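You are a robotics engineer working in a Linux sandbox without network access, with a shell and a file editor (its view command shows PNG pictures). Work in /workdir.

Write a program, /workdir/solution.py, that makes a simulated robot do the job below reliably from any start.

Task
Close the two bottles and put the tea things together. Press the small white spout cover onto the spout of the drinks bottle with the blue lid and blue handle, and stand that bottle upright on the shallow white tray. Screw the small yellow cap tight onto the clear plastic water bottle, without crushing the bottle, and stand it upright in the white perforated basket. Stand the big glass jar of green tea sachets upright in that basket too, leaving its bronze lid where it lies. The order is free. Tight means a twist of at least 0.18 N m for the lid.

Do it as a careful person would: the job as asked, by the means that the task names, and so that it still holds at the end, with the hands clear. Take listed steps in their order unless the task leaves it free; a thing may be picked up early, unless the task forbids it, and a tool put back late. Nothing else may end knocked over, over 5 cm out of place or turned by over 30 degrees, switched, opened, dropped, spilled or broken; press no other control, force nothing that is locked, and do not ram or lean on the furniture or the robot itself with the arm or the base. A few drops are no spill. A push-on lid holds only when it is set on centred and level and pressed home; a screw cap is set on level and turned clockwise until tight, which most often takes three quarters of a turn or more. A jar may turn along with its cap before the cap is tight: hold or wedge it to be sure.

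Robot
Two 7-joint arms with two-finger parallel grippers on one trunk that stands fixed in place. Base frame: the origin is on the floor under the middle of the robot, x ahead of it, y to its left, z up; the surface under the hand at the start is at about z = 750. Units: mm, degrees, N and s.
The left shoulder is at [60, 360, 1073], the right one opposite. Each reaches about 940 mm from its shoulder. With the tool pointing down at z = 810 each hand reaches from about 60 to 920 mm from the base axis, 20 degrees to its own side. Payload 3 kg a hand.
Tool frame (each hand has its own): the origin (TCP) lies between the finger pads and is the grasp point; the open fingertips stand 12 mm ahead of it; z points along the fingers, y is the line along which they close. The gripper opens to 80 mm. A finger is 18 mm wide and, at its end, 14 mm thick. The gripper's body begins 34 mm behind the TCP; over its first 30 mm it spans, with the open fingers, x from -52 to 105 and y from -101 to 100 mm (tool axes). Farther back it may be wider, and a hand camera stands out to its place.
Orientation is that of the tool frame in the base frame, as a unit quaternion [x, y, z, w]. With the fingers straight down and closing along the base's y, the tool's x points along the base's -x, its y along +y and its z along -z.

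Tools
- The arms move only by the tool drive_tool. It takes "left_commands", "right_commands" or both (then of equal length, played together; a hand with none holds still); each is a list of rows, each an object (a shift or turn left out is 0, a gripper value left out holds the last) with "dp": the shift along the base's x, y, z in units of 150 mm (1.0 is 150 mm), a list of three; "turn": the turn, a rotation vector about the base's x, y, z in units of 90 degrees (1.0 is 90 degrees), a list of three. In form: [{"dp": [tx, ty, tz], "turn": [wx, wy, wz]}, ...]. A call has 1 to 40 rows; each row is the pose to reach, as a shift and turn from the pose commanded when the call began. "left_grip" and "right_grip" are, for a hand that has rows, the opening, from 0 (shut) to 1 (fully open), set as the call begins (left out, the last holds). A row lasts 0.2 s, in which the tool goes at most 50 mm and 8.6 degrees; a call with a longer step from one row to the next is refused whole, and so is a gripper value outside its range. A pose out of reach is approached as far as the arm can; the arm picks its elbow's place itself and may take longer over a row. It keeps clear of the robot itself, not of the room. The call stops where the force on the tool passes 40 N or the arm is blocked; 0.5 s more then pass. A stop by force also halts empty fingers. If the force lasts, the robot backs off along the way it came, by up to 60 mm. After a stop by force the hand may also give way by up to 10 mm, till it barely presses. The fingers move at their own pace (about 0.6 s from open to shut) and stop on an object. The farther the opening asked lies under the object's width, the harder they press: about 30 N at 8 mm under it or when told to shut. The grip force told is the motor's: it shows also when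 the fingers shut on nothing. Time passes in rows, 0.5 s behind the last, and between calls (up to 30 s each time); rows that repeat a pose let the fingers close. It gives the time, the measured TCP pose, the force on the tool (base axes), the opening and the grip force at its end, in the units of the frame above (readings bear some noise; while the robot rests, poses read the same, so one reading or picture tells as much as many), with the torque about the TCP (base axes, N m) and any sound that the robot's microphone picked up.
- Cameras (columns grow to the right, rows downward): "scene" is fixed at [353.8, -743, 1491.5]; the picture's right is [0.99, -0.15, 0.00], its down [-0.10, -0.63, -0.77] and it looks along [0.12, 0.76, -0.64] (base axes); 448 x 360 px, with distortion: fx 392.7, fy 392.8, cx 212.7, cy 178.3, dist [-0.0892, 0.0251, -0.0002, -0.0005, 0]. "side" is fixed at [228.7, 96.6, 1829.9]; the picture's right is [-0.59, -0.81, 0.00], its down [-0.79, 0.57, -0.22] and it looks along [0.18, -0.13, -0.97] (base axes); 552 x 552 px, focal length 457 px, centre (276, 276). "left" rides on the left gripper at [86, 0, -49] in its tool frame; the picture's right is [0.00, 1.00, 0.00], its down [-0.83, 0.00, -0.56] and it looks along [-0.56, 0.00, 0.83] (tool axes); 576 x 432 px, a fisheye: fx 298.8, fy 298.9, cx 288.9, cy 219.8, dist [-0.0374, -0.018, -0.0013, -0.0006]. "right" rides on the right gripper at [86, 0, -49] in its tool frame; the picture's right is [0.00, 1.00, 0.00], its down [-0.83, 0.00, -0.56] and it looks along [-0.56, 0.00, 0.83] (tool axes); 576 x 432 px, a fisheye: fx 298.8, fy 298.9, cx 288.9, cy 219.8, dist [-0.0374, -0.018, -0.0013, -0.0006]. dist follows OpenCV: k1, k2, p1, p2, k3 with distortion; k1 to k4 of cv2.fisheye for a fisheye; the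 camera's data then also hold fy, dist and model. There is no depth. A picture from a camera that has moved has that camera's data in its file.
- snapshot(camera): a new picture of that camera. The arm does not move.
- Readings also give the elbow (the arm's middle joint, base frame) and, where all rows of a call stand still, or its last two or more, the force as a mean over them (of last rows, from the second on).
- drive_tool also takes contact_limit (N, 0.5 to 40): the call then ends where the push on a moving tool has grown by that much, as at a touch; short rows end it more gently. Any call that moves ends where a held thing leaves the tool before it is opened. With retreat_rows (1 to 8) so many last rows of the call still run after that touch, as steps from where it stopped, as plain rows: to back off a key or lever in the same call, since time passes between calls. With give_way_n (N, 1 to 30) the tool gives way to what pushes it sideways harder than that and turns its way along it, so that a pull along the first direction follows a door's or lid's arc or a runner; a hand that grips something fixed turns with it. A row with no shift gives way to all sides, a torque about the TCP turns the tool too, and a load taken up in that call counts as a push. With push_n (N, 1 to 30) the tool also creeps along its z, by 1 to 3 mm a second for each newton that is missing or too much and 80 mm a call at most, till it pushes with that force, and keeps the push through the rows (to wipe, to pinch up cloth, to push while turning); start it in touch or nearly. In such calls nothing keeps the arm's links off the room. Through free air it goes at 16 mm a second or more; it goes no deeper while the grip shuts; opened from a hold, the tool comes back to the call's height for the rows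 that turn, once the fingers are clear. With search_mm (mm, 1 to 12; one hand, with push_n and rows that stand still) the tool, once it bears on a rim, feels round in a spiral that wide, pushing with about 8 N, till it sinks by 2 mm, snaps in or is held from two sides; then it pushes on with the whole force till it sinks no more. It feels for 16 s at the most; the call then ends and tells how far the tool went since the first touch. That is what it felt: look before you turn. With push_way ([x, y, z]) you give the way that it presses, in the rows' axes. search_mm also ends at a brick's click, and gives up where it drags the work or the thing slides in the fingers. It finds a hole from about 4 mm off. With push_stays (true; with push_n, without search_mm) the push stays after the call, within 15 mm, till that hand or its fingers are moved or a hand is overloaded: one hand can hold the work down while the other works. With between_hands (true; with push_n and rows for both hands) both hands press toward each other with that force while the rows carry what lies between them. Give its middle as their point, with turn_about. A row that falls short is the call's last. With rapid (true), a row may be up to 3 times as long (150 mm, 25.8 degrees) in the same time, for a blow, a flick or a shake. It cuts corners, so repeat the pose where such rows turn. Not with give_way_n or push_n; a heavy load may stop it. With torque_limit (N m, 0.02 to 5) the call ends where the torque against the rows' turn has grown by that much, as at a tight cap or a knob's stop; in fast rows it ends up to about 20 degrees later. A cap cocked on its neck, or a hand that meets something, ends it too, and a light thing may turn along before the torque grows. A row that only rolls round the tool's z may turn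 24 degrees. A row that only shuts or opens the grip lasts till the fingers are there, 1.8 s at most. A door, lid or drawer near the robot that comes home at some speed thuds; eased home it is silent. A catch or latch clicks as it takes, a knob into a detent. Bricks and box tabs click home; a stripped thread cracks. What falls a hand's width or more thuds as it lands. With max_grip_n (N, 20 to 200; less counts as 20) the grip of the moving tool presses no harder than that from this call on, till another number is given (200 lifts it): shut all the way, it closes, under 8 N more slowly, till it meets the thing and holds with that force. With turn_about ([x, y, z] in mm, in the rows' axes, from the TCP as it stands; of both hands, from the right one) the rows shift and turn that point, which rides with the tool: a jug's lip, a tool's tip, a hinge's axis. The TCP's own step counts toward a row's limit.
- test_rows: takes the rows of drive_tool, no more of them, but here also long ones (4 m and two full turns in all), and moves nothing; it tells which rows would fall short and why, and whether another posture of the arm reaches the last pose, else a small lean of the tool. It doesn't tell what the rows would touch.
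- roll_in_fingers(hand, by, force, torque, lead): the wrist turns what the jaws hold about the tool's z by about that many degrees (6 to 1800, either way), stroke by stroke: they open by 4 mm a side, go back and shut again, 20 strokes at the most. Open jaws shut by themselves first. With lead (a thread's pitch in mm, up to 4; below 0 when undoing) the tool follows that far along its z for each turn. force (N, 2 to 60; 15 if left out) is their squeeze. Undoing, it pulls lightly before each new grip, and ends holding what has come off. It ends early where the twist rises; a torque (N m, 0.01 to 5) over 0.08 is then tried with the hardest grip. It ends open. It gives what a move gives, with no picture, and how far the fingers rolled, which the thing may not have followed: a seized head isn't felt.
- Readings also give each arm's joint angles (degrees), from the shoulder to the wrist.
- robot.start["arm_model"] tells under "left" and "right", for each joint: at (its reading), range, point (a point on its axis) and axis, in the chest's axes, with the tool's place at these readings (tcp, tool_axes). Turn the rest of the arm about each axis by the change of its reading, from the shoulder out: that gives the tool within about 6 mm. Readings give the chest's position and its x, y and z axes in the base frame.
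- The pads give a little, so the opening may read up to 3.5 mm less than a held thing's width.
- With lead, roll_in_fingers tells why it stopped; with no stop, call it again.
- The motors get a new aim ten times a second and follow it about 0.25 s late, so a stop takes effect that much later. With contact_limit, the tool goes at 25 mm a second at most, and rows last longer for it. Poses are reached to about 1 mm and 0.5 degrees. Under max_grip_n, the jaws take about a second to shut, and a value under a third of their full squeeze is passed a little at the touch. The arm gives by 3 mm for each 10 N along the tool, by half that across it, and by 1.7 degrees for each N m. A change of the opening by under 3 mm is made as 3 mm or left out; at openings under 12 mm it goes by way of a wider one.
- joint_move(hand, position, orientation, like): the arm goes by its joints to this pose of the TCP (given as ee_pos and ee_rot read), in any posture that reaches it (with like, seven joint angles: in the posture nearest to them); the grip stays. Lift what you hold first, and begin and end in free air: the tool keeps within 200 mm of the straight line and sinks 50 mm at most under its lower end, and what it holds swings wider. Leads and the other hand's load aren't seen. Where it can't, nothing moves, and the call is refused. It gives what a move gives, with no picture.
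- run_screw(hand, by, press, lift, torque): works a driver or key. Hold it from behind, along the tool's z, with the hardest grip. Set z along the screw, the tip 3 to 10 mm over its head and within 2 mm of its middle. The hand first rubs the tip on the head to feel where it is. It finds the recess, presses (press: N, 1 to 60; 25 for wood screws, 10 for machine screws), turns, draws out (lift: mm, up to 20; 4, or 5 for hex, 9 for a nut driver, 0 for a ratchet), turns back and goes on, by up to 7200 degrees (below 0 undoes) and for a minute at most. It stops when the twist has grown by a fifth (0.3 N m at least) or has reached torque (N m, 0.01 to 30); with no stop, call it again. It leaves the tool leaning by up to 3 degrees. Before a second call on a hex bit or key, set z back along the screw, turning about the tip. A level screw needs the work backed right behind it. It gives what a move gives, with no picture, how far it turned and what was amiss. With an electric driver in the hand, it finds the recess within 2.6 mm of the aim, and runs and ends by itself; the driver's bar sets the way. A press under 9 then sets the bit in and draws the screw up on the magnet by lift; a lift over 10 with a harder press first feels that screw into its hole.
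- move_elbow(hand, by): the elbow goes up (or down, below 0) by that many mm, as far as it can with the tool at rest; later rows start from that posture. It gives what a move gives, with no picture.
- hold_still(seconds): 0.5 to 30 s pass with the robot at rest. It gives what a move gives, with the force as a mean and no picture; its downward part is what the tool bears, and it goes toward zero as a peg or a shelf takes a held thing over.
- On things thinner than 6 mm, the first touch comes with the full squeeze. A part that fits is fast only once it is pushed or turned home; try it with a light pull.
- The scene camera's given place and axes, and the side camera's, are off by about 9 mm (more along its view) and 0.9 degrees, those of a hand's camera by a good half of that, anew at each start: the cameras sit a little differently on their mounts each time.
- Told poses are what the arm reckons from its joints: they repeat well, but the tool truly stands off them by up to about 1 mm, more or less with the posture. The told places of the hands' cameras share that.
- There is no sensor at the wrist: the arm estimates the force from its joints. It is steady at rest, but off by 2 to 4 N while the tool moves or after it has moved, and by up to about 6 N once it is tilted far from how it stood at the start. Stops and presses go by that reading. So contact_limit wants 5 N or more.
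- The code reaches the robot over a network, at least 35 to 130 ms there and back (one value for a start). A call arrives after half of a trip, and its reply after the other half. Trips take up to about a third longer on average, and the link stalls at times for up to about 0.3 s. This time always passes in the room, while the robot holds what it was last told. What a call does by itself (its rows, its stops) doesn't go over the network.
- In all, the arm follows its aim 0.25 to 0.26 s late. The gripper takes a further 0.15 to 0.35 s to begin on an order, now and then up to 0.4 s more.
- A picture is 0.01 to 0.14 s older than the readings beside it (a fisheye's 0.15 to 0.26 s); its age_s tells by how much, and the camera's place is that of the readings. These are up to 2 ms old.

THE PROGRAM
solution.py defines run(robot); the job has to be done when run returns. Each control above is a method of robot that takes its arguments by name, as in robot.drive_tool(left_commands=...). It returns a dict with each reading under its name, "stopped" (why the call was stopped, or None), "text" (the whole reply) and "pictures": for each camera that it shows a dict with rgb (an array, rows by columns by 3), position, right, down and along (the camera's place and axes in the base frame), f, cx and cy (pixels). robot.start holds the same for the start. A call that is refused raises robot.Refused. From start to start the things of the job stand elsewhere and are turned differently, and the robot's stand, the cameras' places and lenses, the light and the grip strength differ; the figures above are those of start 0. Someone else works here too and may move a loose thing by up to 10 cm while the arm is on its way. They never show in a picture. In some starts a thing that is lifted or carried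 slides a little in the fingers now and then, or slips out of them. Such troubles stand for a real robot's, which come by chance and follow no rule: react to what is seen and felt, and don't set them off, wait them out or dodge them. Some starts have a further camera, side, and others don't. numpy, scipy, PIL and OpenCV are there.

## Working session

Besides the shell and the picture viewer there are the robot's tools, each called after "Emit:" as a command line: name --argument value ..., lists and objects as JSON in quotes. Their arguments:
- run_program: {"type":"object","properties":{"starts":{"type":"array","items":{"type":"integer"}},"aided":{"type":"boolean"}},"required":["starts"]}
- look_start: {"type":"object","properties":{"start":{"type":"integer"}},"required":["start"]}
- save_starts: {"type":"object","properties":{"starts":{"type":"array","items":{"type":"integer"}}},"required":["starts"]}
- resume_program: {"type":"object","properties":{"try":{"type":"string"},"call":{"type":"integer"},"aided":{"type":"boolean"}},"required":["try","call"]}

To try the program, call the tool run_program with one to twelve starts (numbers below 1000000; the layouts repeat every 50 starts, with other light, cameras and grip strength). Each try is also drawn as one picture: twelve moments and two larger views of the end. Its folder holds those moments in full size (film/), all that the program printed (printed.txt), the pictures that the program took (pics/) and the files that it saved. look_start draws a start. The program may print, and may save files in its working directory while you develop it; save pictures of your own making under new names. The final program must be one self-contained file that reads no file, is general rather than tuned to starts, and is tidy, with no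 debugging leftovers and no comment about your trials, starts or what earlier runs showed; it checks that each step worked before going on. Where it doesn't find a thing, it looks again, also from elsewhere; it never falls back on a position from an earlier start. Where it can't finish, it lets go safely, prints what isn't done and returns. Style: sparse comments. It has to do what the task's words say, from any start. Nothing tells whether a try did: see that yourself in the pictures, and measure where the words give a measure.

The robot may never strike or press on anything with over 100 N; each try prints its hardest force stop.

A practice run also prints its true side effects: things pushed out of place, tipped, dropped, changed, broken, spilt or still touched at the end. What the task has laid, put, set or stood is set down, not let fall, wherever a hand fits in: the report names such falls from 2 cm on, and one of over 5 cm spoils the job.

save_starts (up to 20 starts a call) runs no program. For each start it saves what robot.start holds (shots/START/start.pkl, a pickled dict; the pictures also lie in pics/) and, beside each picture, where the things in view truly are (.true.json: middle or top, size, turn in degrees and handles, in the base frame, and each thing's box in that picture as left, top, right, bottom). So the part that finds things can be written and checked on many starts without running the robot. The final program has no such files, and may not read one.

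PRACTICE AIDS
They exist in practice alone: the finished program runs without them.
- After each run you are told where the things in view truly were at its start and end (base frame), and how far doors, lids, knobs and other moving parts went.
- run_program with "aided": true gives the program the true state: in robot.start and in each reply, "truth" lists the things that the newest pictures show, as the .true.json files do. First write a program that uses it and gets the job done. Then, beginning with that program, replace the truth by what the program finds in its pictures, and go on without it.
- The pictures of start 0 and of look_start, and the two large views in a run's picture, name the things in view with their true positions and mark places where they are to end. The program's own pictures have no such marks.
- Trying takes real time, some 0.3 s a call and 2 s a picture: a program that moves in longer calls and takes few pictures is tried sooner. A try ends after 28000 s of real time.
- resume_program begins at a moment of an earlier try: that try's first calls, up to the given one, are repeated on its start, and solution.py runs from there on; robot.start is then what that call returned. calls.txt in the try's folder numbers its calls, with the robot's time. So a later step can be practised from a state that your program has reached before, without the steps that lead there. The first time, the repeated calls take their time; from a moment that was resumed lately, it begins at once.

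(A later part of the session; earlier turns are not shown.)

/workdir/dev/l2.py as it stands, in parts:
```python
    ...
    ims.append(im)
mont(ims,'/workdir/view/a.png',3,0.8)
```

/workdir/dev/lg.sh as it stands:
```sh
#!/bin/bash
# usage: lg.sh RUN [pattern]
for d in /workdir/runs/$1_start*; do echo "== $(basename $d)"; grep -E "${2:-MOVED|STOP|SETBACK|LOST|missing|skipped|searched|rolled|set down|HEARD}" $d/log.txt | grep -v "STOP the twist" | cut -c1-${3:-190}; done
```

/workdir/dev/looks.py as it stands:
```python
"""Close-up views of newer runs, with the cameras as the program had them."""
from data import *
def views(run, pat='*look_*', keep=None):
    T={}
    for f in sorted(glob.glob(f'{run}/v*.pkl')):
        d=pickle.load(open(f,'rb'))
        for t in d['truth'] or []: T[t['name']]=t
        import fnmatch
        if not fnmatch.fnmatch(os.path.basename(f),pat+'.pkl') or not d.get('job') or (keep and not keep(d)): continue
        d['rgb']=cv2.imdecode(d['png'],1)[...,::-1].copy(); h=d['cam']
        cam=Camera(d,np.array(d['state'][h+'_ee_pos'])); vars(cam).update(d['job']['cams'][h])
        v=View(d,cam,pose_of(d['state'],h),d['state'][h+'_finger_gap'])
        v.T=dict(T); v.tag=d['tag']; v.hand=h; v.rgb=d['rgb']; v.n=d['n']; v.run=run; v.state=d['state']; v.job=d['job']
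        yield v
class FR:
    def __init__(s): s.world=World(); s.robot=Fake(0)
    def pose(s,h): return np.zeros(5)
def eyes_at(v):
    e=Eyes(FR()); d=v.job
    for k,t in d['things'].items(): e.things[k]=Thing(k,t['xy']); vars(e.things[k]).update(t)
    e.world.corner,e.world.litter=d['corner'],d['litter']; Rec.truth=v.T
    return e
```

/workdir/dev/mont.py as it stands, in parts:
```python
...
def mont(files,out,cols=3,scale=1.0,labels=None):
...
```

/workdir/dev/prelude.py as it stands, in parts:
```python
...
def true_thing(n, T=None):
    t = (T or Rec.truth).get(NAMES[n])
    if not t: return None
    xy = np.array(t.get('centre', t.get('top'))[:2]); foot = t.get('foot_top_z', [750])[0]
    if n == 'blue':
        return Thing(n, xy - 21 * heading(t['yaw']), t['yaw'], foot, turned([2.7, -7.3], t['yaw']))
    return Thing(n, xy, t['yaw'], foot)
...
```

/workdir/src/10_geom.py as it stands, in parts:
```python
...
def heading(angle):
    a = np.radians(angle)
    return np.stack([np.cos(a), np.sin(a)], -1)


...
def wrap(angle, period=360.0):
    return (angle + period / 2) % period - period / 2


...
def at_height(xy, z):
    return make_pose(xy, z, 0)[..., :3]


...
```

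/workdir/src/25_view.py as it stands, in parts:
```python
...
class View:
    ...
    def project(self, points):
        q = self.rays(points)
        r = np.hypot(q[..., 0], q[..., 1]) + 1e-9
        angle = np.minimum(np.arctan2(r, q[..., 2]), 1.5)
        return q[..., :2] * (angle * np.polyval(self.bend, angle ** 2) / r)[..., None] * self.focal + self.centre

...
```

Emit:
run_program --starts '[10,11,12,13,17,18,19,20,21,22]' --aided true

```text
start 10: the program ran to its end; ended at 623 s after 256 calls; force stops 0; side effects: none; picture: runs/021_start10/film.png
truly, at the start (base frame, mm): blue bottle lid middle [736.0, -249.0, 920.0], turned 45.0 degrees; water bottle middle [942.0, 230.0, 856.0], turned -71.0 degrees; blue drinks bottle middle [751.0, -236.0, 831.0], turned 45.0 degrees; shallow white tray middle [466.0, 161.0, 761.0], turned -84.0 degrees; white basket top [441.0, -198.0, 753.0], turned -83.0 degrees; big glass jar middle [805.0, -38.0, 850.0], turned -90.0 degrees; green bag of rice crackers middle [846.0, -520.0, 1145.0], turned -88.0 degrees; controller thumb stick middle [738.0, -380.0, 802.0], turned to 0.0 degrees (shut 0.0, open 22.0); controller grip button middle [679.0, -368.0, 770.0], slid to -0.0 (shut 0.0, open 3.0); game controller middle [689.0, -374.0, 773.0], turned -88.0 degrees; big parcel middle [849.0, -595.0, 1015.0], turned -93.0 degrees; lid middle [680.0, 150.0, 756.0], turned -90.0 degrees; white plastic basket middle [441.0, -198.0, 790.0], turned -83.0 degrees; white spout cover middle [640.0, 40.0, 765.0], turned -90.0 degrees; tea sachet middle [773.0, -43.0, 822.0], turned -79.0 degrees; tea sachet middle [816.0, -67.0, 818.0], turned 31.0 degrees
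truly, at the end (base frame, mm): blue bottle lid middle [468.0, 163.0, 924.0], turned 45.0 degrees; water bottle middle [449.0, -266.0, 859.0], turned -67.0 degrees; blue drinks bottle middle [483.0, 176.0, 835.0], turned 45.0 degrees; shallow white tray middle [466.0, 161.0, 761.0], turned -84.0 degrees; white basket top [441.0, -198.0, 753.0], turned -83.0 degrees; big glass jar middle [438.0, -152.0, 853.0], turned -135.0 degrees; lid middle [449.0, -266.0, 963.0], turned -175.0 degrees
truly, parts that move: controller thumb stick turns from 0 (shut) to 22 (open) degrees: 0 at the start, 0 to 0 on the way, 0 at the end; controller grip button slides from 0 (shut) to 3 (open) mm: -0 at the start, -0 to -0 on the way, -0 at the end; tall carton inner long flap turns from 0 (shut) to 175 (open) degrees: 168.3 at the start, 168.3 to 168.3 on the way, 168.3 at the end; controller menu button slides from 0 (shut) to 1 (open) mm: -0 at the start, -0 to -0 on the way, -0 at the end; controller power button slides from 0 (shut) to 1 (open) mm: -0 at the start, -0 to -0 on the way, -0 at the end; tall carton near short flap turns from 0 (shut) to 175 (open) degrees: -0 at the start, -0 to -0 on the way, -0 at the end
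setback (screw the cap tight onto the water bottle): there is no way to carry the water

start 11: the program ran to its end; ended at 527 s after 230 calls; force stops 0; side effects: none; picture: runs/021_start11/film.png
truly, at the start (base frame, mm): blue bottle lid middle [703.0, -183.0, 920.0], turned -123.0 degrees; water bottle middle [813.0, 153.0, 856.0], turned -93.0 degrees; blue drinks bottle middle [691.0, -199.0, 831.0], turned -123.0 degrees; shallow white tray middle [460.0, 141.0, 761.0], turned 7.0 degrees; white basket top [378.0, -156.0, 753.0], turned -29.0 degrees; big glass jar middle [705.0, -38.0, 850.0], turned -90.0 degrees; green bag of rice crackers middle [746.0, -520.0, 1145.0], turned -88.0 degrees; biscuit tub lid middle [817.0, 389.0, 1025.0], turned -90.0 degrees; biscuit tub middle [817.0, 389.0, 966.0], turned -90.0 degrees; big parcel middle [749.0, -595.0, 1015.0], turned -93.0 degrees; pink pen cap middle [915.0, 328.0, 1012.0], turned -90.0 degrees; red pen cap middle [898.0, 385.0, 999.0], turned -86.0 degrees; red pen middle [888.0, 366.0, 961.0], turned -86.0 degrees; black marker middle [908.0, 363.0, 963.0], turned -85.0 degrees; black marker cap middle [922.0, 380.0, 1003.0], turned -85.0 degrees; clear pen holder middle [897.0, 359.0, 947.0], turned -98.0 degrees
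truly, at the end (base frame, mm): blue bottle lid middle [464.0, 141.0, 924.0], turned -123.0 degrees; water bottle middle [317.0, -123.0, 859.0], turned -95.0 degrees; blue drinks bottle middle [452.0, 125.0, 835.0], turned -123.0 degrees; shallow white tray middle [460.0, 141.0, 761.0], turned 7.0 degrees; white basket top [378.0, -156.0, 753.0], turned -29.0 degrees; big glass jar middle [416.0, -178.0, 853.0], turned -87.0 degrees
truly, parts that move: controller thumb stick turns from 0 (shut) to 22 (open) degrees: 0 at the start, 0 to 0 on the way, 0 at the end; controller menu button slides from 0 (shut) to 1 (open) mm: -0 at the start, -0 to -0 on the way, -0 at the end; controller power button slides from 0 (shut) to 1 (open) mm: -0 at the start, -0 to -0 on the way, -0 at the end; controller grip button slides from 0 (shut) to 3 (open) mm: -0 at the start, -0 to -0 on the way, -0 at the end; phone side key slides from 0 (shut) to 1 (open) mm: -0 at the start, -0 to -0 on the way, -0 at the end

start 12: the program ran to its end; ended at 643 s after 273 calls; force stops 0; side effects: none; picture: runs/021_start12/film.png
truly, at the start (base frame, mm): blue bottle lid middle [757.0, -194.0, 920.0], turned 124.0 degrees; water bottle middle [931.0, 290.0, 856.0], turned -98.0 degrees; blue drinks bottle middle [747.0, -177.0, 831.0], turned 124.0 degrees; shallow white tray middle [533.0, 404.0, 761.0], turned -41.0 degrees; white basket top [439.0, -221.0, 753.0], turned -79.0 degrees; big glass jar middle [805.0, 11.0, 850.0], turned -90.0 degrees; tall carton inner long flap middle [876.0, 441.0, 1288.0], turned to 168.3 degrees (shut 0.0, open 175.0); biscuit tub lid middle [917.0, 439.0, 1025.0], turned -90.0 degrees; white plastic basket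 middle [439.0, -221.0, 790.0], turned -79.0 degrees; biscuit tub middle [917.0, 439.0, 966.0], turned -90.0 degrees; tall carton near short flap middle [784.0, 618.0, 1276.0], turned to -0.0 degrees (shut 0.0, open 175.0); lid middle [680.0, 200.0, 756.0], turned -90.0 degrees; pink pen cap middle [1015.0, 378.0, 1012.0], turned -90.0 degrees; green bag of rice crackers middle [845.0, -470.0, 1145.0], turned -88.0 degrees; controller grip button middle [679.0, -318.0, 770.0], slid to -0.0 (shut 0.0, open 3.0); red pen cap middle [998.0, 435.0, 999.0], turned -86.0 degrees
truly, at the end (base frame, mm): blue bottle lid middle [534.0, 403.0, 924.0], turned 124.0 degrees; water bottle middle [453.0, -288.0, 859.0], turned -68.0 degrees; blue drinks bottle middle [524.0, 420.0, 835.0], turned 124.0 degrees; shallow white tray middle [533.0, 404.0, 761.0], turned -41.0 degrees; white basket top [439.0, -221.0, 753.0], turned -79.0 degrees; big glass jar middle [430.0, -177.0, 853.0], turned -92.0 degrees; lid middle [453.0, -288.0, 963.0], turned -178.0 degrees; white spout cover middle [539.0, 408.0, 939.0], turned -61.0 degrees
truly, parts that move: tall carton inner long flap turns from 0 (shut) to 175 (open) degrees: 168.3 at the start, 168.3 to 168.3 on the way, 168.3 at the end; tall carton near short flap turns from 0 (shut) to 175 (open) degrees: -0 at the start, -0 to -0 on the way, -0 at the end; controller grip button slides from 0 (shut) to 3 (open) mm: -0 at the start, -0 to -0 on the way, -0 at the end; controller thumb stick turns from 0 (shut) to 22 (open) degrees: 0 at the start, 0 to 0 on the way, 0 at the end; controller menu button slides from 0 (shut) to 1 (open) mm: -0 at the start, -0 to -0 on the way, -0 at the end; controller power button slides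 from 0 (shut) to 1 (open) mm: -0 at the start, -0 to -0 on the way, -0 at the end; phone side key slides from 0 (shut) to 1 (open) mm: -0 at the start, -0 to -0 on the way, -0 at the end
setback (press the cover onto the spout): the cover sits badly in the fingers

start 13: the program ran to its end; ended at 534 s after 235 calls; force stops 0; side effects: none; picture: runs/021_start13/film.png
truly, at the start (base frame, mm): blue bottle lid middle [787.0, -165.0, 920.0], turned -121.0 degrees; water bottle middle [820.0, 232.0, 856.0], turned 144.0 degrees; blue drinks bottle middle [776.0, -181.0, 831.0], turned -121.0 degrees; shallow white tray middle [512.0, 145.0, 761.0], turned -137.0 degrees; white basket top [542.0, -82.0, 753.0], turned -176.0 degrees; big glass jar middle [855.0, 12.0, 850.0], turned -90.0 degrees; controller grip button middle [729.0, -318.0, 770.0], slid to -0.0 (shut 0.0, open 3.0); white plastic basket middle [542.0, -82.0, 790.0], turned -176.0 degrees; controller thumb stick middle [788.0, -330.0, 802.0], turned to 0.0 degrees (shut 0.0, open 22.0); game controller middle [739.0, -324.0, 773.0], turned -88.0 degrees; biscuit tub lid middle [967.0, 439.0, 1025.0], turned -90.0 degrees; lid middle [730.0, 200.0, 756.0], turned -90.0 degrees; biscuit tub middle [967.0, 439.0, 966.0], turned -90.0 degrees; white spout cover middle [690.0, 90.0, 765.0], turned -90.0 degrees; pink phone middle [789.0, 351.0, 755.0], turned -87.0 degrees; big white box middle [791.0, -535.0, 827.0], turned -92.0 degrees
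truly, at the end (base frame, mm): blue bottle lid middle [515.0, 144.0, 924.0], turned -121.0 degrees; water bottle middle [474.0, -88.0, 859.0], turned 147.0 degrees; blue drinks bottle middle [504.0, 128.0, 835.0], turned -121.0 degrees; shallow white tray middle [512.0, 145.0, 761.0], turned -137.0 degrees; white basket top [542.0, -82.0, 753.0], turned -176.0 degrees; big glass jar middle [592.0, -79.0, 853.0], turned -92.0 degrees
truly, parts that move: controller grip button slides from 0 (shut) to 3 (open) mm: -0 at the start, -0 to -0 on the way, -0 at the end; controller thumb stick turns from 0 (shut) to 22 (open) degrees: 0 at the start, 0 to 0 on the way, 0 at the end; controller menu button slides from 0 (shut) to 1 (open) mm: -0 at the start, -0 to -0 on the way, -0 at the end; controller power button slides from 0 (shut) to 1 (open) mm: -0 at the start, -0 to -0 on the way, -0 at the end; phone side key slides from 0 (shut) to 1 (open) mm: -0 at the start, -0 to -0 on the way, -0 at the end

start 17: the program ran to its end; ended at 561 s after 234 calls; force stops 0; side effects: none; picture: runs/021_start17/film.png
truly, at the start (base frame, mm): blue bottle lid middle [783.0, -215.0, 920.0], turned 21.0 degrees; water bottle middle [966.0, 300.0, 856.0], turned -59.0 degrees; blue drinks bottle middle [802.0, -209.0, 831.0], turned 21.0 degrees; shallow white tray middle [488.0, 304.0, 761.0], turned 59.0 degrees; white basket top [610.0, -150.0, 753.0], turned -90.0 degrees; big glass jar middle [855.0, 11.0, 850.0], turned -90.0 degrees; white plastic basket middle [610.0, -150.0, 790.0], turned -90.0 degrees
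truly, at the end (base frame, mm): blue bottle lid middle [489.0, 307.0, 924.0], turned 21.0 degrees; water bottle middle [611.0, -220.0, 859.0], turned -64.0 degrees; blue drinks bottle middle [508.0, 313.0, 835.0], turned 21.0 degrees; shallow white tray middle [488.0, 304.0, 761.0], turned 59.0 degrees; white basket top [610.0, -150.0, 753.0], turned -90.0 degrees; big glass jar middle [616.0, -108.0, 853.0], turned -95.0 degrees; white spout cover middle [493.0, 301.0, 939.0], turned -44.0 degrees
truly, parts that move: tall carton inner long flap turns from 0 (shut) to 175 (open) degrees: 168.3 at the start, 168.3 to 168.3 on the way, 168.3 at the end; controller thumb stick turns from 0 (shut) to 22 (open) degrees: 0 at the start, 0 to 0 on the way, 0 at the end; controller grip button slides from 0 (shut) to 3 (open) mm: -0 at the start, -0 to -0 on the way, -0 at the end; controller menu button slides from 0 (shut) to 1 (open) mm: -0 at the start, -0 to -0 on the way, -0 at the end; controller power button slides from 0 (shut) to 1 (open) mm: -0 at the start, -0 to -0 on the way, -0 at the end; tall carton near short flap turns from 0 (shut) to 175 (open) degrees: -0 at the start, -0 to -0 on the way, -0 at the end; phone side key slides from 0 (shut) to 1 (open) mm: -0 at the start, -0 to -0 on the way, -0 at the end

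start 18: the program ran to its end; ended at 526 s after 225 calls; force stops 0; side effects: none; picture: runs/021_start18/film.png
truly, at the start (base frame, mm): blue bottle lid middle [652.0, -184.0, 920.0], turned -38.0 degrees; water bottle middle [866.0, -65.0, 856.0], turned 4.0 degrees; blue drinks bottle middle [667.0, -197.0, 831.0], turned -38.0 degrees; shallow white tray middle [357.0, 145.0, 761.0], turned 69.0 degrees; white basket top [354.0, -305.0, 753.0], turned -79.0 degrees; big glass jar middle [705.0, -39.0, 850.0], turned -90.0 degrees; green bag of rice crackers middle [745.0, -520.0, 1145.0], turned -88.0 degrees; big parcel middle [749.0, -595.0, 1015.0], turned -93.0 degrees; controller thumb stick middle [638.0, -380.0, 802.0], turned to 0.0 degrees (shut 0.0, open 22.0); tall carton inner long flap middle [776.0, 391.0, 1288.0], turned to 168.3 degrees (shut 0.0, open 175.0); tea sachet middle [662.0, -27.0, 819.0], turned 79.0 degrees; tea sachet middle [698.0, -6.0, 818.0], turned -154.0 degrees; lid middle [580.0, 150.0, 756.0], turned -90.0 degrees; tea sachet middle [673.0, -43.0, 822.0], turned -79.0 degrees; white spout cover middle [540.0, 40.0, 765.0], turned -90.0 degrees; biscuit tub lid middle [817.0, 389.0, 1025.0], turned -90.0 degrees
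truly, at the end (base frame, mm): blue bottle lid middle [361.0, 149.0, 924.0], turned -38.0 degrees; water bottle middle [365.0, -374.0, 859.0], turned 1.0 degrees; blue drinks bottle middle [376.0, 136.0, 835.0], turned -38.0 degrees; shallow white tray middle [357.0, 145.0, 761.0], turned 69.0 degrees; white basket top [354.0, -305.0, 753.0], turned -79.0 degrees; big glass jar middle [345.0, -260.0, 853.0], turned -87.0 degrees; lid middle [365.0, -374.0, 963.0], turned 1.0 degrees; tea sachet middle [355.0, -289.0, 820.0], turned 26.0 degrees; tea sachet middle [369.0, -270.0, 821.0], turned 22.0 degrees; tea sachet middle [299.0, -255.0, 822.0], turned 85.0 degrees; tea sachet middle [313.0, -250.0, 822.0], turned -79.0 degrees; tea sachet middle [345.0, -256.0, 822.0], turned 77.0 degrees; tea sachet middle [363.0, -256.0, 819.0], turned 38.0 degrees; white plastic basket middle [354.0, -305.0, 790.0], turned -79.0 degrees; tall carton near short flap middle [684.0, 568.0, 1276.0], turned to -0.0 degrees (shut 0.0, open 175.0)
truly, parts that move: controller thumb stick turns from 0 (shut) to 22 (open) degrees: 0 at the start, 0 to 0 on the way, 0 at the end; tall carton inner long flap turns from 0 (shut) to 175 (open) degrees: 168.3 at the start, 168.3 to 168.3 on the way, 168.3 at the end; controller grip button slides from 0 (shut) to 3 (open) mm: -0 at the start, -0 to -0 on the way, -0 at the end; tall carton near short flap turns from 0 (shut) to 175 (open) degrees: -0 at the start, -0 to -0 on the way, -0 at the end; controller menu button slides from 0 (shut) to 1 (open) mm: -0 at the start, -0 to -0 on the way, -0 at the end; controller power button slides from 0 (shut) to 1 (open) mm: -0 at the start, -0 to -0 on the way, -0 at the end

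start 19: the program ran to its end; ended at 1026 s after 411 calls; force stops 0; side effects: drink bottle tipped; picture: runs/021_start19/film.png
truly, at the start (base frame, mm): blue bottle lid middle [633.0, -270.0, 920.0], turned -110.0 degrees; water bottle middle [779.0, 160.0, 856.0], turned 64.0 degrees; blue drinks bottle middle [625.0, -288.0, 831.0], turned -110.0 degrees; shallow white tray middle [392.0, 119.0, 761.0], turned -59.0 degrees; white basket top [331.0, -170.0, 753.0], turned -13.0 degrees; big glass jar middle [655.0, -89.0, 850.0], turned -90.0 degrees; tall carton inner long flap middle [726.0, 341.0, 1288.0], turned to 168.3 degrees (shut 0.0, open 175.0); tea sachet middle [623.0, -93.0, 822.0], turned -79.0 degrees; tea sachet middle [666.0, -117.0, 818.0], turned 31.0 degrees; tea sachet middle [651.0, -94.0, 821.0], turned 79.0 degrees; tea sachet middle [612.0, -77.0, 819.0], turned 79.0 degrees; green bag of rice crackers middle [695.0, -570.0, 1145.0], turned -88.0 degrees; tea sachet middle [678.0, -97.0, 819.0], turned 25.0 degrees; tea sachet middle [675.0, -85.0, 817.0], turned 34.0 degrees; tea sachet middle [648.0, -56.0, 818.0], turned -154.0 degrees; controller thumb stick middle [588.0, -430.0, 802.0], turned to 0.0 degrees (shut 0.0, open 22.0)
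truly, at the end (base frame, mm): blue bottle lid middle [636.0, -350.0, 794.0], turned -165.0 degrees; water bottle middle [266.0, -155.0, 859.0], turned 139.0 degrees; blue drinks bottle middle [598.0, -268.0, 782.0], turned -165.0 degrees; shallow white tray middle [392.0, 119.0, 761.0], turned -59.0 degrees; white basket top [331.0, -170.0, 753.0], turned -13.0 degrees; big glass jar middle [375.0, -179.0, 853.0], turned -87.0 degrees; tall carton near short flap middle [634.0, 518.0, 1276.0], turned to -0.0 degrees (shut 0.0, open 175.0); lid middle [266.0, -155.0, 963.0], turned 33.0 degrees; green bag of rice crackers middle [695.0, -570.0, 1145.0], turned -88.0 degrees
truly, parts that move: tall carton inner long flap turns from 0 (shut) to 175 (open) degrees: 168.3 at the start, 168.3 to 168.3 on the way, 168.3 at the end; controller thumb stick turns from 0 (shut) to 22 (open) degrees: 0 at the start, 0 to 0 on the way, 0 at the end; tall carton near short flap turns from 0 (shut) to 175 (open) degrees: -0 at the start, -0 to -0 on the way, -0 at the end; controller grip button slides from 0 (shut) to 3 (open) mm: -0 at the start, -0 to -0 on the way, -0 at the end; controller menu button slides from 0 (shut) to 1 (open) mm: -0 at the start, -0 to -0 on the way, -0 at the end; controller power button slides from 0 (shut) to 1 (open) mm: -0 at the start, -0 to -0 on the way, -0 at the end; phone side key slides from 0 (shut) to 1 (open) mm: -0 at the start, -0 to -0 on the way, -0 at the end
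setback (stand the drinks bottle on the tray): the blue didn't arrive: stopped in row 13 (right hand): the held thing left the tool; the commanded pose is now the measured one
setback (stand the drinks bottle on the tray): the blue isn't where it was
setback (stand the drinks bottle on the tray): the blue isn't where it was
setback (stand the drinks bottle on the tray): the blue isn't where it was
setback (stand the drinks bottle on the tray): the blue isn't where it was
not done: stand the drinks bottle on the tray
not done: press the cover onto the spout

start 20: the program ran to its end; ended at 546 s after 234 calls; force stops 0; side effects: none; picture: runs/021_start20/film.png
truly, at the start (base frame, mm): blue bottle lid middle [687.0, -263.0, 920.0], turned -17.0 degrees; water bottle middle [829.0, 36.0, 856.0], turned -118.0 degrees; blue drinks bottle middle [706.0, -270.0, 831.0], turned -17.0 degrees; shallow white tray middle [486.0, 181.0, 761.0], turned -140.0 degrees; white basket top [405.0, -237.0, 753.0], turned 83.0 degrees; big glass jar middle [755.0, -89.0, 850.0], turned -90.0 degrees; tall carton inner long flap middle [826.0, 341.0, 1288.0], turned to 168.3 degrees (shut 0.0, open 175.0); controller thumb stick middle [688.0, -430.0, 802.0], turned to 0.0 degrees (shut 0.0, open 22.0); biscuit tub lid middle [867.0, 339.0, 1025.0], turned -90.0 degrees; controller grip button middle [629.0, -418.0, 770.0], slid to -0.0 (shut 0.0, open 3.0); game controller middle [639.0, -424.0, 773.0], turned -88.0 degrees; white plastic basket middle [405.0, -237.0, 790.0], turned 83.0 degrees; biscuit tub middle [867.0, 339.0, 966.0], turned -90.0 degrees; lid middle [630.0, 100.0, 756.0], turned -90.0 degrees; big parcel middle [799.0, -645.0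, 1015.0], turned -93.0 degrees; tall carton near short flap middle [734.0, 518.0, 1276.0], turned to -0.0 degrees (shut 0.0, open 175.0)
truly, at the end (base frame, mm): blue bottle lid middle [488.0, 182.0, 924.0], turned -17.0 degrees; water bottle middle [398.0, -309.0, 859.0], turned -119.0 degrees; blue drinks bottle middle [506.0, 175.0, 835.0], turned -17.0 degrees; shallow white tray middle [486.0, 181.0, 761.0], turned -140.0 degrees; white basket top [405.0, -237.0, 753.0], turned 83.0 degrees; big glass jar middle [408.0, -193.0, 853.0], turned -88.0 degrees; lid middle [398.0, -309.0, 963.0], turned -14.0 degrees
truly, parts that move: tall carton inner long flap turns from 0 (shut) to 175 (open) degrees: 168.3 at the start, 168.3 to 168.3 on the way, 168.3 at the end; controller thumb stick turns from 0 (shut) to 22 (open) degrees: 0 at the start, 0 to 0 on the way, 0 at the end; controller grip button slides from 0 (shut) to 3 (open) mm: -0 at the start, -0 to -0 on the way, -0 at the end; tall carton near short flap turns from 0 (shut) to 175 (open) degrees: -0 at the start, -0 to -0 on the way, -0 at the end; controller menu button slides from 0 (shut) to 1 (open) mm: -0 at the start, -0 to -0 on the way, -0 at the end; controller power button slides from 0 (shut) to 1 (open) mm: -0 at the start, -0 to -0 on the way, -0 at the end

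start 21: the program ran to its end; ended at 553 s after 235 calls; force stops 0; side effects: none; picture: runs/021_start21/film.png
truly, at the start (base frame, mm): blue bottle lid middle [701.0, -227.0, 920.0], turned 56.0 degrees; water bottle middle [873.0, 110.0, 856.0], turned 92.0 degrees; blue drinks bottle middle [713.0, -212.0, 831.0], turned 56.0 degrees; shallow white tray middle [443.0, 70.0, 761.0], turned -116.0 degrees; white basket top [467.0, -229.0, 753.0], turned 77.0 degrees; big glass jar middle [805.0, -39.0, 850.0], turned -90.0 degrees; tall carton inner long flap middle [876.0, 391.0, 1288.0], turned to 168.3 degrees (shut 0.0, open 175.0); white plastic basket middle [467.0, -229.0, 790.0], turned 77.0 degrees; biscuit tub lid middle [917.0, 389.0, 1025.0], turned -90.0 degrees; green bag of rice crackers middle [845.0, -520.0, 1145.0], turned -88.0 degrees; biscuit tub middle [917.0, 389.0, 966.0], turned -90.0 degrees; lid middle [680.0, 150.0, 756.0], turned -90.0 degrees; white spout cover middle [640.0, 40.0, 765.0], turned -90.0 degrees; controller grip button middle [679.0, -368.0, 770.0], slid to -0.0 (shut 0.0, open 3.0); controller thumb stick middle [738.0, -380.0, 802.0], turned to 0.0 degrees (shut 0.0, open 22.0); pink phone middle [739.0, 301.0, 755.0], turned -87.0 degrees
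truly, at the end (base frame, mm): blue bottle lid middle [434.0, 82.0, 924.0], turned 57.0 degrees; water bottle middle [453.0, -298.0, 859.0], turned 101.0 degrees; blue drinks bottle middle [446.0, 98.0, 835.0], turned 57.0 degrees; shallow white tray middle [443.0, 70.0, 761.0], turned -116.0 degrees; white basket top [467.0, -229.0, 753.0], turned 77.0 degrees; big glass jar middle [476.0, -188.0, 853.0], turned -89.0 degrees; lid middle [453.0, -298.0, 963.0], turned -166.0 degrees
truly, parts that move: tall carton inner long flap turns from 0 (shut) to 175 (open) degrees: 168.3 at the start, 168.3 to 168.3 on the way, 168.3 at the end; controller grip button slides from 0 (shut) to 3 (open) mm: -0 at the start, -0 to -0 on the way, -0 at the end; controller thumb stick turns from 0 (shut) to 22 (open) degrees: 0 at the start, 0 to 0 on the way, 0 at the end; controller menu button slides from 0 (shut) to 1 (open) mm: -0 at the start, -0 to -0 on the way, -0 at the end; controller power button slides from 0 (shut) to 1 (open) mm: -0 at the start, -0 to -0 on the way, -0 at the end; phone side key slides from 0 (shut) to 1 (open) mm: -0 at the start, -0 to -0 on the way, -0 at the end

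start 22: the program ran to its end; ended at 519 s after 221 calls; force stops 0; side effects: none; picture: runs/021_start22/film.png
truly, at the start (base frame, mm): blue bottle lid middle [664.0, -237.0, 920.0], turned 60.0 degrees; water bottle middle [806.0, 238.0, 856.0], turned 1.0 degrees; blue drinks bottle middle [675.0, -220.0, 831.0], turned 60.0 degrees; shallow white tray middle [415.0, 281.0, 761.0], turned 12.0 degrees; white basket top [378.0, -140.0, 753.0], turned -21.0 degrees; big glass jar middle [705.0, -39.0, 850.0], turned -90.0 degrees; biscuit tub lid middle [817.0, 389.0, 1025.0], turned -90.0 degrees; tall carton inner long flap middle [776.0, 391.0, 1288.0], turned to 168.3 degrees (shut 0.0, open 175.0); biscuit tub middle [817.0, 389.0, 966.0], turned -90.0 degrees; pink pen cap middle [915.0, 328.0, 1012.0], turned -90.0 degrees; red pen middle [888.0, 365.0, 961.0], turned -86.0 degrees; red pen cap middle [898.0, 385.0, 999.0], turned -86.0 degrees; black marker middle [908.0, 363.0, 963.0], turned -85.0 degrees; clear pen holder middle [897.0, 359.0, 947.0], turned -98.0 degrees; pink pen middle [917.0, 341.0, 967.0], turned -90.0 degrees; black marker cap middle [922.0, 380.0, 1003.0], turned -85.0 degrees
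truly, at the end (base frame, mm): blue bottle lid middle [416.0, 283.0, 924.0], turned 62.0 degrees; water bottle middle [314.0, -116.0, 859.0], turned -17.0 degrees; blue drinks bottle middle [427.0, 300.0, 835.0], turned 62.0 degrees; shallow white tray middle [415.0, 281.0, 761.0], turned 12.0 degrees; white basket top [378.0, -140.0, 753.0], turned -21.0 degrees; big glass jar middle [416.0, -155.0, 853.0], turned -90.0 degrees; white spout cover middle [424.0, 282.0, 939.0], turned -90.0 degrees
truly, parts that move: tall carton inner long flap turns from 0 (shut) to 175 (open) degrees: 168.3 at the start, 168.3 to 168.3 on the way, 168.3 at the end; controller menu button slides from 0 (shut) to 1 (open) mm: -0 at the start, -0 to -0 on the way, -0 at the end; controller power button slides from 0 (shut) to 1 (open) mm: -0 at the start, -0 to -0 on the way, -0 at the end; controller thumb stick turns from 0 (shut) to 22 (open) degrees: 0 at the start, 0 to 0 on the way, 0 at the end; controller grip button slides from 0 (shut) to 3 (open) mm: -0 at the start, -0 to -0 on the way, -0 at the end
```

```bash
cd /workdir; dev/lg.sh 021 "MOVED|STOP|SETBACK|LOST|searched|SIDESTEP|rolled" 230 | grep -v "as much as" | head -70; echo; grep -A3 -B12 "LOST" runs/021_start19/log.txt | cut -c1-230; grep -B8 -A2 SETBACK runs/021_start12/log.txt | cut -c1-200
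```

```text
== 021_start10
[37|97] SETBACK there is no way to carry the water ~~~~~~~~~~~~~^^^^^^^^^^^^^^^^^
[90|248] rolled 244.0 the twist at the wrist rose to the torque asked for 
== 021_start11
[66|178] rolled 264.0 the twist at the wrist rose to the torque asked for 
== 021_start12
[65|190] rolled 254.0 the twist at the wrist rose to the torque asked for 
[202|502] SETBACK the cover sits badly in the fingers slide = self.eyes.slide(name, depth)
== 021_start13
[66|179] rolled 259.0 the twist at the wrist rose to the torque asked for 
== 021_start17
[63|150] STOP stopped in row 5 (left hand): it sank and bears again, or is held from two sides; the commanded pose is now the measured one
[63|150] searched [2.1 1.5 0.1 0.2 0.1]
[65|188] rolled 269.0 the twist at the wrist rose to the torque asked for 
== 021_start18
[61|150] STOP stopped in row 5 (right hand): it sank and bears again, or is held from two sides; the commanded pose is now the measured one
[61|150] searched [-2.  -1.2  0.3  0.4  0.2]
[63|179] rolled 242.0 the twist at the wrist rose to the torque asked for 
== 021_start19
[65|156] STOP stopped in row 5 (right hand): it sank and bears again, or is held from two sides; the commanded pose is now the measured one
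[65|156] searched [-1.5 -2.7 -0.2 -0.7 -0.3]
[67|192] rolled 263.0 the twist at the wrist rose to the torque asked for 
[156|421] MOVED blue bottle lid [633.0, -270.0, 920.0] -> [586.0, -180.0, 924.0] yaw -110.0 -112.0 tilt 14 L [260.6, 529.2, 1149.5] R [566.2, -72.6, 957.9]
[156|421] STOP stopped in row 13 (right hand): the held thing left the tool; the commanded pose is now the measured one
[156|421] LOST right [566.2 -72.6 957.9  30.1   0. ] F [-0.1, -0.9, -1.0] M [0.15, -0.04, -0.04] gap 0.0 gf 16.1 q [-19  21  51 118 -21  50  14] stopped in row 13 (right hand): the held thing left the tool; the comm
[157|421] MOVED blue bottle lid [586.0, -180.0, 924.0] -> [592.0, -197.0, 922.0] yaw -112.0 -113.0 tilt 20 L [260.6, 529.2, 1149.5] R [566.2, -72.6, 957.9]
[158|423] MOVED blue bottle lid [592.0, -197.0, 922.0] -> [636.0, -350.0, 794.0] yaw -113.0 -165.0 tilt 88 L [260.6, 529.2, 1149.5] R [566.2, -72.8, 957.8]
[159|425] SETBACK the blue didn't arrive: stopped in row 13 (right hand): the held thing left the tool; the commanded pose is now the measured one ~~~~~~~~~~^^^^^^^^^^^^^^^^^^^
[212|550] SETBACK the blue isn't where it was thing = self.eyes.look(hand, name)
[263|672] SETBACK the blue isn't where it was thing = self.eyes.look(hand, name)
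[314|795] SETBACK the blue isn't where it was thing = self.eyes.look(hand, name)
[365|917] SETBACK the blue isn't where it was thing = self.eyes.look(hand, name)
== 021_start20
[65|185] rolled 254.0 the twist at the wrist rose to the torque asked for 
== 021_start21
[66|184] rolled 269.0 the twist at the wrist rose to the torque asked for 
[212|506] MOVED blue bottle lid [444.0, 72.0, 924.0] -> [440.0, 80.0, 926.0] yaw 56.0 56.0 tilt 3 L [259.4, 529.8, 1149.8] R [453.3, 69.7, 946.6]
[212|506] MOVED white spout cover [451.0, 69.0, 939.0] -> [447.0, 78.0, 941.0] yaw -90.0 -90.0 tilt 3 L [259.4, 529.8, 1149.8] R [453.3, 69.7, 946.6]
[213|507] MOVED blue bottle lid [440.0, 80.0, 926.0] -> [434.0, 82.0, 924.0] yaw 56.0 57.0 tilt 0 L [259.4, 529.9, 1149.7] R [451.1, 68.6, 994.8]
[213|507] MOVED white spout cover [447.0, 78.0, 941.0] -> [441.0, 80.0, 939.0] yaw -90.0 -90.0 tilt 0 L [259.4, 529.9, 1149.7] R [451.1, 68.6, 994.8]
== 021_start22
[63|176] rolled 232.0 the twist at the wrist rose to the torque asked for 
[69|186] MOVED water bottle [472.0, -5.0, 857.0] -> [478.0, -2.0, 856.0] yaw -13.0 -16.0 tilt 0 L [471.1, -1.2, 882.6] R [472.0, -5.1, 1027.3]
[69|186] MOVED lid [472.0, -5.0, 960.0] -> [478.0, -2.0, 960.0] yaw 2.0 -2.0 tilt 0 L [471.1, -1.2, 882.6] R [472.0, -5.1, 1027.3]

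[150|408]   see tray [391.7 119.5]  score 2.82 [2.8] [-0.3  0.5] -0.1
[150|408]   see jar [ 375.4 -179.9]  score 2.57 [2.6] [ 0.4 -0.9] 
[150|408]    water/capped -0.24 2.9
[150|408]   see water [ 265.4 -156. ] closed score 3.48 [3.5] [-0.6 -1. ] 
[150|408]   see blue [ 632.6 -268.2]  score 2.74 [2.7] [ 0.4 -0.2] 2.0
[150|408]   see cover [489.8  -9.6]  score 2.15 [2.2] [-0.2  0.4] 
[150|408] STEP stand the drinks bottle on the tray
[150|408] transfer blue right [30.  0.  0.] [30.  0.  0.] [ 632.6 -268.2] [391.7 119.5]
[152|412]    blue/spout/covered 2.76 2.78 0.45
[152|412]   see blue [ 632.4 -269. ]  score 2.76 [ 1.8 -0.4] 2.0
[156|421] MOVED blue bottle lid [633.0, -270.0, 920.0] -> [586.0, -180.0, 924.0] yaw -110.0 -112.0 tilt 14 L [260.6, 529.2, 1149.5] R [566.2, -72.6, 957.9]
[156|421] STOP stopped in row 13 (right hand): the held thing left the tool; the commanded pose is now the measured one
[156|421] LOST right [566.2 -72.6 957.9  30.1   0. ] F [-0.1, -0.9, -1.0] M [0.15, -0.04, -0.04] gap 0.0 gf 16.1 q [-19  21  51 118 -21  50  14] stopped in row 13 (right hand): the held thing left the tool; the comm
[157|421] MOVED blue bottle lid [586.0, -180.0, 924.0] -> [592.0, -197.0, 922.0] yaw -112.0 -113.0 tilt 20 L [260.6, 529.2, 1149.5] R [566.2, -72.6, 957.9]
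[157|421]     T blue [574.0, -185.0, 833.0] yaw -113.0 tilt 20 [732.0, 935.0]
[158|423] MOVED blue bottle lid [592.0, -197.0, 922.0] -> [636.0, -350.0, 794.0] yaw -113.0 -165.0 tilt 88 L [260.6, 529.2, 1149.5] R [566.2, -72.8, 957.8]
[190|485]   see cover [640.2  90.4]  score 2.71 [0.2 0.4] 
[193|487]   see cover [640.4  90.6]  score 2.54 [0.4 0.6] 
[200|501]    blue/spout/covered 2.92 2.63 0.49
[200|501]   see blue [533.7 403.2]  score 2.63 [-2.1  0.3] -1.0
[200|501]   slide cover [ 0.2 -0.1 -0.1] 0.22 true [0.4 0.5 0. ] 0
[202|502]    blue/spout/covered 2.62 2.33 0.22
[202|502]   see blue [532.7 403.3]  score 2.33 [-1.8 -0.1] -1.0
[202|502]   slide cover [ 1.  -0.6 -0.5] 0.19 true [0.5 0.  0.6] 0
[202|502] SETBACK the cover sits badly in the fingers slide = self.eyes.slide(name, depth)
[205|510] set down cover True [-0.1  0.1 -0.3 -0.2  0.1] 22.6
[217|538] unwind [-21.3  -2.4  45.3 111.8   1.8  69.7  23.2] 1.25
```

View /workdir/runs/021_start19/film.png

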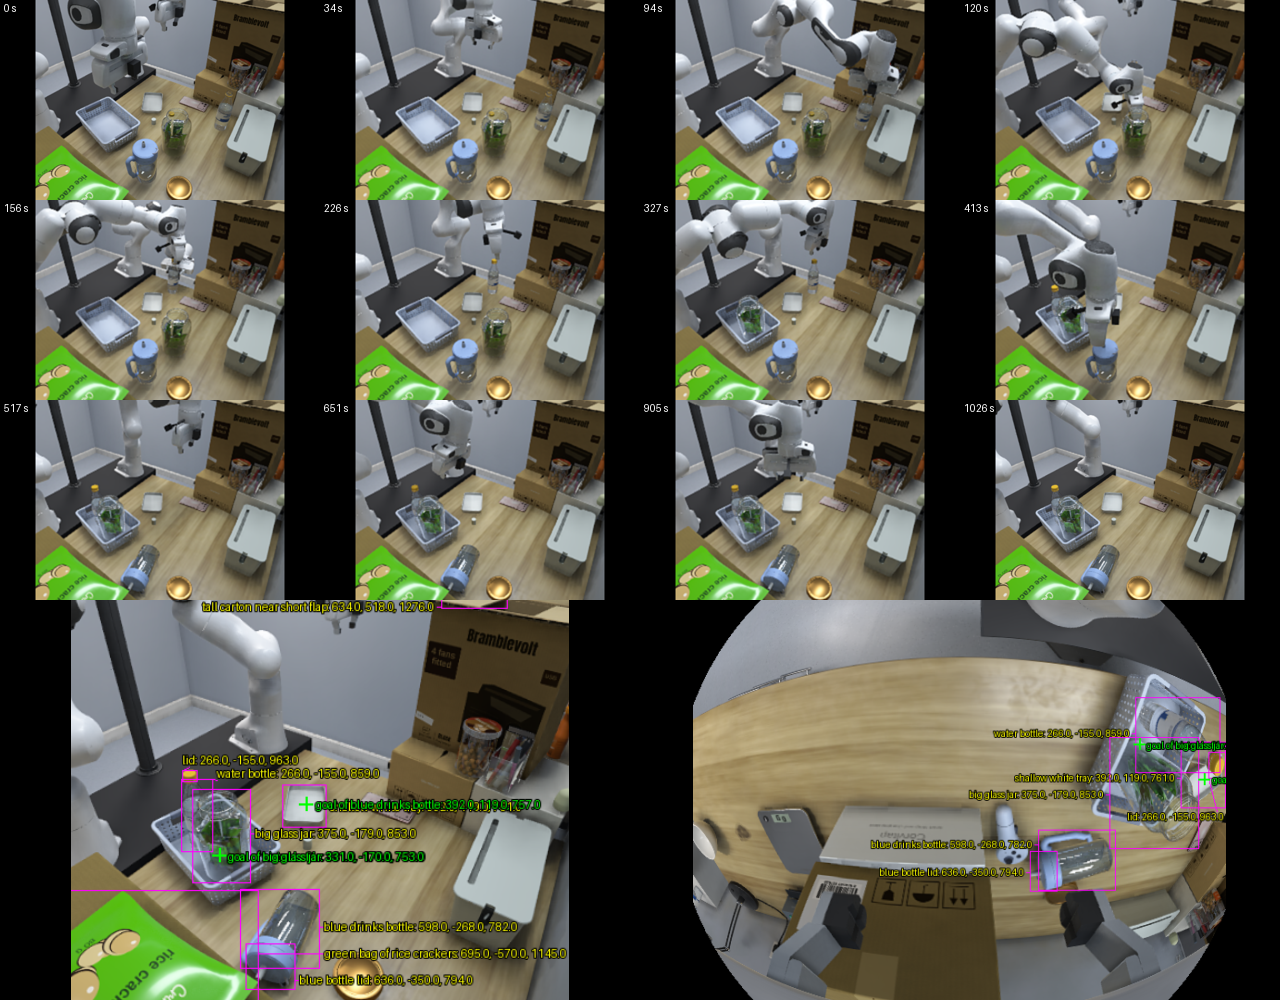

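```bash
cd /workdir; grep -A22 "cover right" runs/021_start21/log.txt | cut -c1-220 | tail -18; sed -n 152,158p runs/021_start19/calls.txt; grep -h "push" runs/021_start*/log.txt | cut -c1-150 | head -30; ls runs/021_start19/*lost*
```

```text
[203|490]   slide cover [-0.4 -0.3 -0.1] 0.27 true [-0.5  0.2  0. ] 0
[205|491]    blue/spout/covered 2.27 2.06 0.29
[205|491]   see blue [443.7  70. ]  score 2.06 [-0.   2.2] 1.0
[205|491]   slide cover [ 0.   0.  -0.1] 0.34 true [-0.8 -0.4  0.2] 0
[208|497] seat cover 0.1 [ 0.  0. -0.]
[209|499] push12  right [451.7  69.5 949.6  30.    0.4] F [-0.8, -1.7, 13.1] M [-0.12, -0.04, 0.0] gap 22.9 gf 19.9 q [  0  21  49 119 -21  49  32] 
[209|499]     T cover [451.0, 69.0, 940.0] yaw -90.0 tilt 0 [925.0, 956.0]
[210|501] push18  right [452.4  70.1 949.5  30.    0.5] F [-1.4, -2.5, 18.0] M [-0.11, 0.0, -0.02] gap 22.9 gf 19.7 q [  1  21  49 119 -22  49  32] 
[210|501]     T cover [451.0, 70.0, 940.0] yaw -90.0 tilt 0 [924.0, 956.0]
[211|504] HEARD ['heard: snap']
[211|504] push24 heard: snap right [452.6  69.8 945.3  29.9   0.7] F [-1.1, -2.0, 24.5] M [-0.21, 0.04, -0.04] gap 22.9 gf 20.1 q [  1  22  49 119 -22  48  33] 
[211|504]     T cover [451.0, 69.0, 939.0] yaw -90.0 tilt 0 [923.0, 954.0]
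[212|506] MOVED blue bottle lid [444.0, 72.0, 924.0] -> [440.0, 80.0, 926.0] yaw 56.0 56.0 tilt 3 L [259.4, 529.8, 1149.8] R [453.3, 69.7, 946.6]
[212|506] MOVED white spout cover [451.0, 69.0, 939.0] -> [447.0, 78.0, 941.0] yaw -90.0 -90.0 tilt 3 L [259.4, 529.8, 1149.8] R [453.3, 69.7, 946.6]
[213|507] MOVED blue bottle lid [440.0, 80.0, 926.0] -> [434.0, 82.0, 924.0] yaw 56.0 57.0 tilt 0 L [259.4, 529.9, 1149.7] R [451.1, 68.6, 994.8]
[213|507] MOVED white spout cover [447.0, 78.0, 941.0] -> [441.0, 80.0, 939.0] yaw -90.0 -90.0 tilt 0 L [259.4, 529.9, 1149.7] R [451.1, 68.6, 994.8]
[215|508]    blue/spout/covered 2.33 0.59 1.41
[215|508]   see blue [434.9  81.8] closed score 1.41 [-1.1  2.2] -0.0
152 412.6 s snapshot
153 413.6 s drive_tool
154 415.6 s drive_tool
155 417.6 s drive_tool
156 421.4 s drive_tool
157 421.4 s snapshot
158 423.4 s drive_tool
[227|558] push12  left [473.5 159.1 949.2 -30.3  -0.2] F [-2.3, -1.0, 12.2] M [0.0, -0.18, -0.14] gap 22.6 gf 31.7 q [-42 -11  68 143  14  42 -15] 
[228|561] push18  left [474.4 158.3 948.8 -30.2   0. ] F [-3.0, -1.7, 17.6] M [-0.01, 0.02, -0.15] gap 22.6 gf 32.3 q [-42 -10  68 143  14  42 -14] 
[229|563] push24 heard: snap left [474.5 158.2 947.9 -30.1   0. ] F [-4.7, 2.2, 21.3] M [-0.22, -0.03, -0.15] gap 22.6 gf 32.4 q [-42 -10  69 143  14 
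[204|472] push12  right [455.4 143.8 949.7  29.9   0.2] F [-1.3, -3.1, 11.4] M [0.15, -0.12, 0.09] gap 22.9 gf 26.8 q [ 37  24  16 105  -9  52  28] 
[205|474] push18  right [455.7 143.7 949.5  29.9   0.4] F [-1.2, -2.6, 17.9] M [0.17, -0.07, 0.07] gap 22.9 gf 26.0 q [ 37  24  16 105  -9  51  28] 
[206|476] push24 heard: snap right [455.6 143.8 948.4  29.9   0.4] F [-2.1, -3.8, 23.3] M [0.2, 0.06, 0.07] gap 22.9 gf 25.9 q [ 37  24  16 105  -9  5
[249|599] push12 heard: snap left [538.2 407.8 948.3  -0.1   0.2] F [-2.3, -1.1, 13.1] M [-0.05, 0.0, 0.04] gap 22.6 gf 41.1 q [ -9  -1   3 140   0  4
[209|482] push12  left [506.2 146.7 950.3 -29.8   0.3] F [-1.7, -0.4, 11.8] M [0.09, -0.07, 0.3] gap 22.3 gf 31.3 q [ 14   1  12 137   0  42  -4] 
[210|484] push18  left [506.8 146.2 949.9 -29.8   0.4] F [-2.9, 0.0, 17.8] M [0.15, -0.02, 0.29] gap 22.3 gf 30.8 q [ 14   1  12 137   0  42  -4] 
[211|486] push24 heard: snap left [507.4 146.  948.9 -29.8   0.7] F [-2.6, 0.7, 25.7] M [0.2, 0.07, 0.21] gap 22.3 gf 30.8 q [ 14   1  12 137   0  41 
[208|503] push12  left [492.3 300.4 949.4 -30.1   0.4] F [-0.1, 0.9, 14.1] M [0.06, 0.09, 0.36] gap 23.0 gf 34.8 q [-30 -10  38 148  10  40 -30] 
[209|505] push18  left [492.8 300.3 949.5 -30.1   0.7] F [-0.3, -0.1, 17.7] M [-0.03, 0.11, 0.34] gap 23.0 gf 35.6 q [-30 -10  38 148  10  40 -30] 
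[210|508] push24 heard: snap left [493.1 300.2 948.5 -30.3   0.4] F [-2.6, -0.6, 23.5] M [0.06, 0.32, 0.32] gap 23.0 gf 35.1 q [-30 -10  38 148  10  4
[199|472] push12  right [356.8 141.4 950.2  29.7   0.1] F [-2.3, -1.8, 13.2] M [-0.18, -0.12, -0.07] gap 22.1 gf 44.5 q [  2  27  60 118 -30  52  50] 
[200|474] push18  right [357.  141.7 950.1  29.7   0.3] F [-2.6, -1.7, 17.6] M [-0.22, -0.15, -0.08] gap 22.1 gf 44.6 q [  3  27  60 118 -30  52  50] 
[201|476] push24 heard: snap right [357.3 141.7 948.9  29.7   0.3] F [-4.4, -1.8, 23.9] M [-0.4, -0.2, -0.12] gap 22.1 gf 44.1 q [  3  28  60 117 -31 
[207|489] push12 heard: snap right [486.9 174.4 948.5  30.1   0. ] F [-2.8, -2.2, 13.2] M [-0.07, -0.17, 0.06] gap 22.9 gf 22.9 q [ 11  44  52  92 -37
[209|499] push12  right [451.7  69.5 949.6  30.    0.4] F [-0.8, -1.7, 13.1] M [-0.12, -0.04, 0.0] gap 22.9 gf 19.9 q [  0  21  49 119 -21  49  32] 
[210|501] push18  right [452.4  70.1 949.5  30.    0.5] F [-1.4, -2.5, 18.0] M [-0.11, 0.0, -0.02] gap 22.9 gf 19.7 q [  1  21  49 119 -22  49  32] 
[211|504] push24 heard: snap right [452.6  69.8 945.3  29.9   0.7] F [-1.1, -2.0, 24.5] M [-0.21, 0.04, -0.04] gap 22.9 gf 20.1 q [  1  22  49 119 -22
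[197|471] push12  right [422.1 281.2 949.4  29.5   0.2] F [0.0, -0.7, 11.7] M [0.08, -0.01, 0.18] gap 22.7 gf 37.5 q [ 37  46  34  76 -26  66  44] 
[198|474] push18  right [422.8 281.6 949.3  29.5   0.4] F [-0.8, -1.8, 18.5] M [0.02, 0.01, 0.16] gap 22.7 gf 38.0 q [ 37  46  34  75 -26  66  44] 
[199|476] push24  right [422.6 281.9 949.1  29.5   0.5] F [-0.7, -0.5, 24.7] M [-0.08, -0.11, 0.14] gap 22.7 gf 38.3 q [ 37  46  34  76 -26  66  44] 
[200|478] push30 heard: snap right [422.6 282.  948.2  29.7   0.5] F [-1.3, -2.1, 30.4] M [-0.07, -0.06, 0.19] gap 22.7 gf 38.3 q [ 37  46  34  76 -26
runs/021_start19/v157_right_lost.pkl
```

```bash
cd /workdir/dev; cat > l4.py <<'EOF'
from looks import *
ims=[];lab=[]
for s in (21,10,11,13,17,18):
    vs=list(views(f'/workdir/runs/021_start{s}','*look_blue'))
    for v in (vs[0],vs[-1]):
        t=true_thing('blue',v.T); im=v.rgb[...,::-1].copy()
        for a in range(0,360,30):
            u=v.project(at_height(t.xy+43*heading(t.yaw+a),t.foot+166)); cv2.putText(im,str(a),tuple(np.int32(u)-(6,-3)),0,0.3,(0,0,255),1)
        c=np.int32(v.project(at_height(t.xy,t.foot+171))); ims.append(cv2.getRectSubPix(im,(300,260),(float(c[0]),float(c[1])))); lab.append(f'{s} {v.n} az-yaw {wrap(v.pose[3]-t.yaw):.0f}')
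mont(ims,'/workdir/view/a.png',4,1.1,lab)
EOF
python3 l4.py
```

```text
(no output)
```

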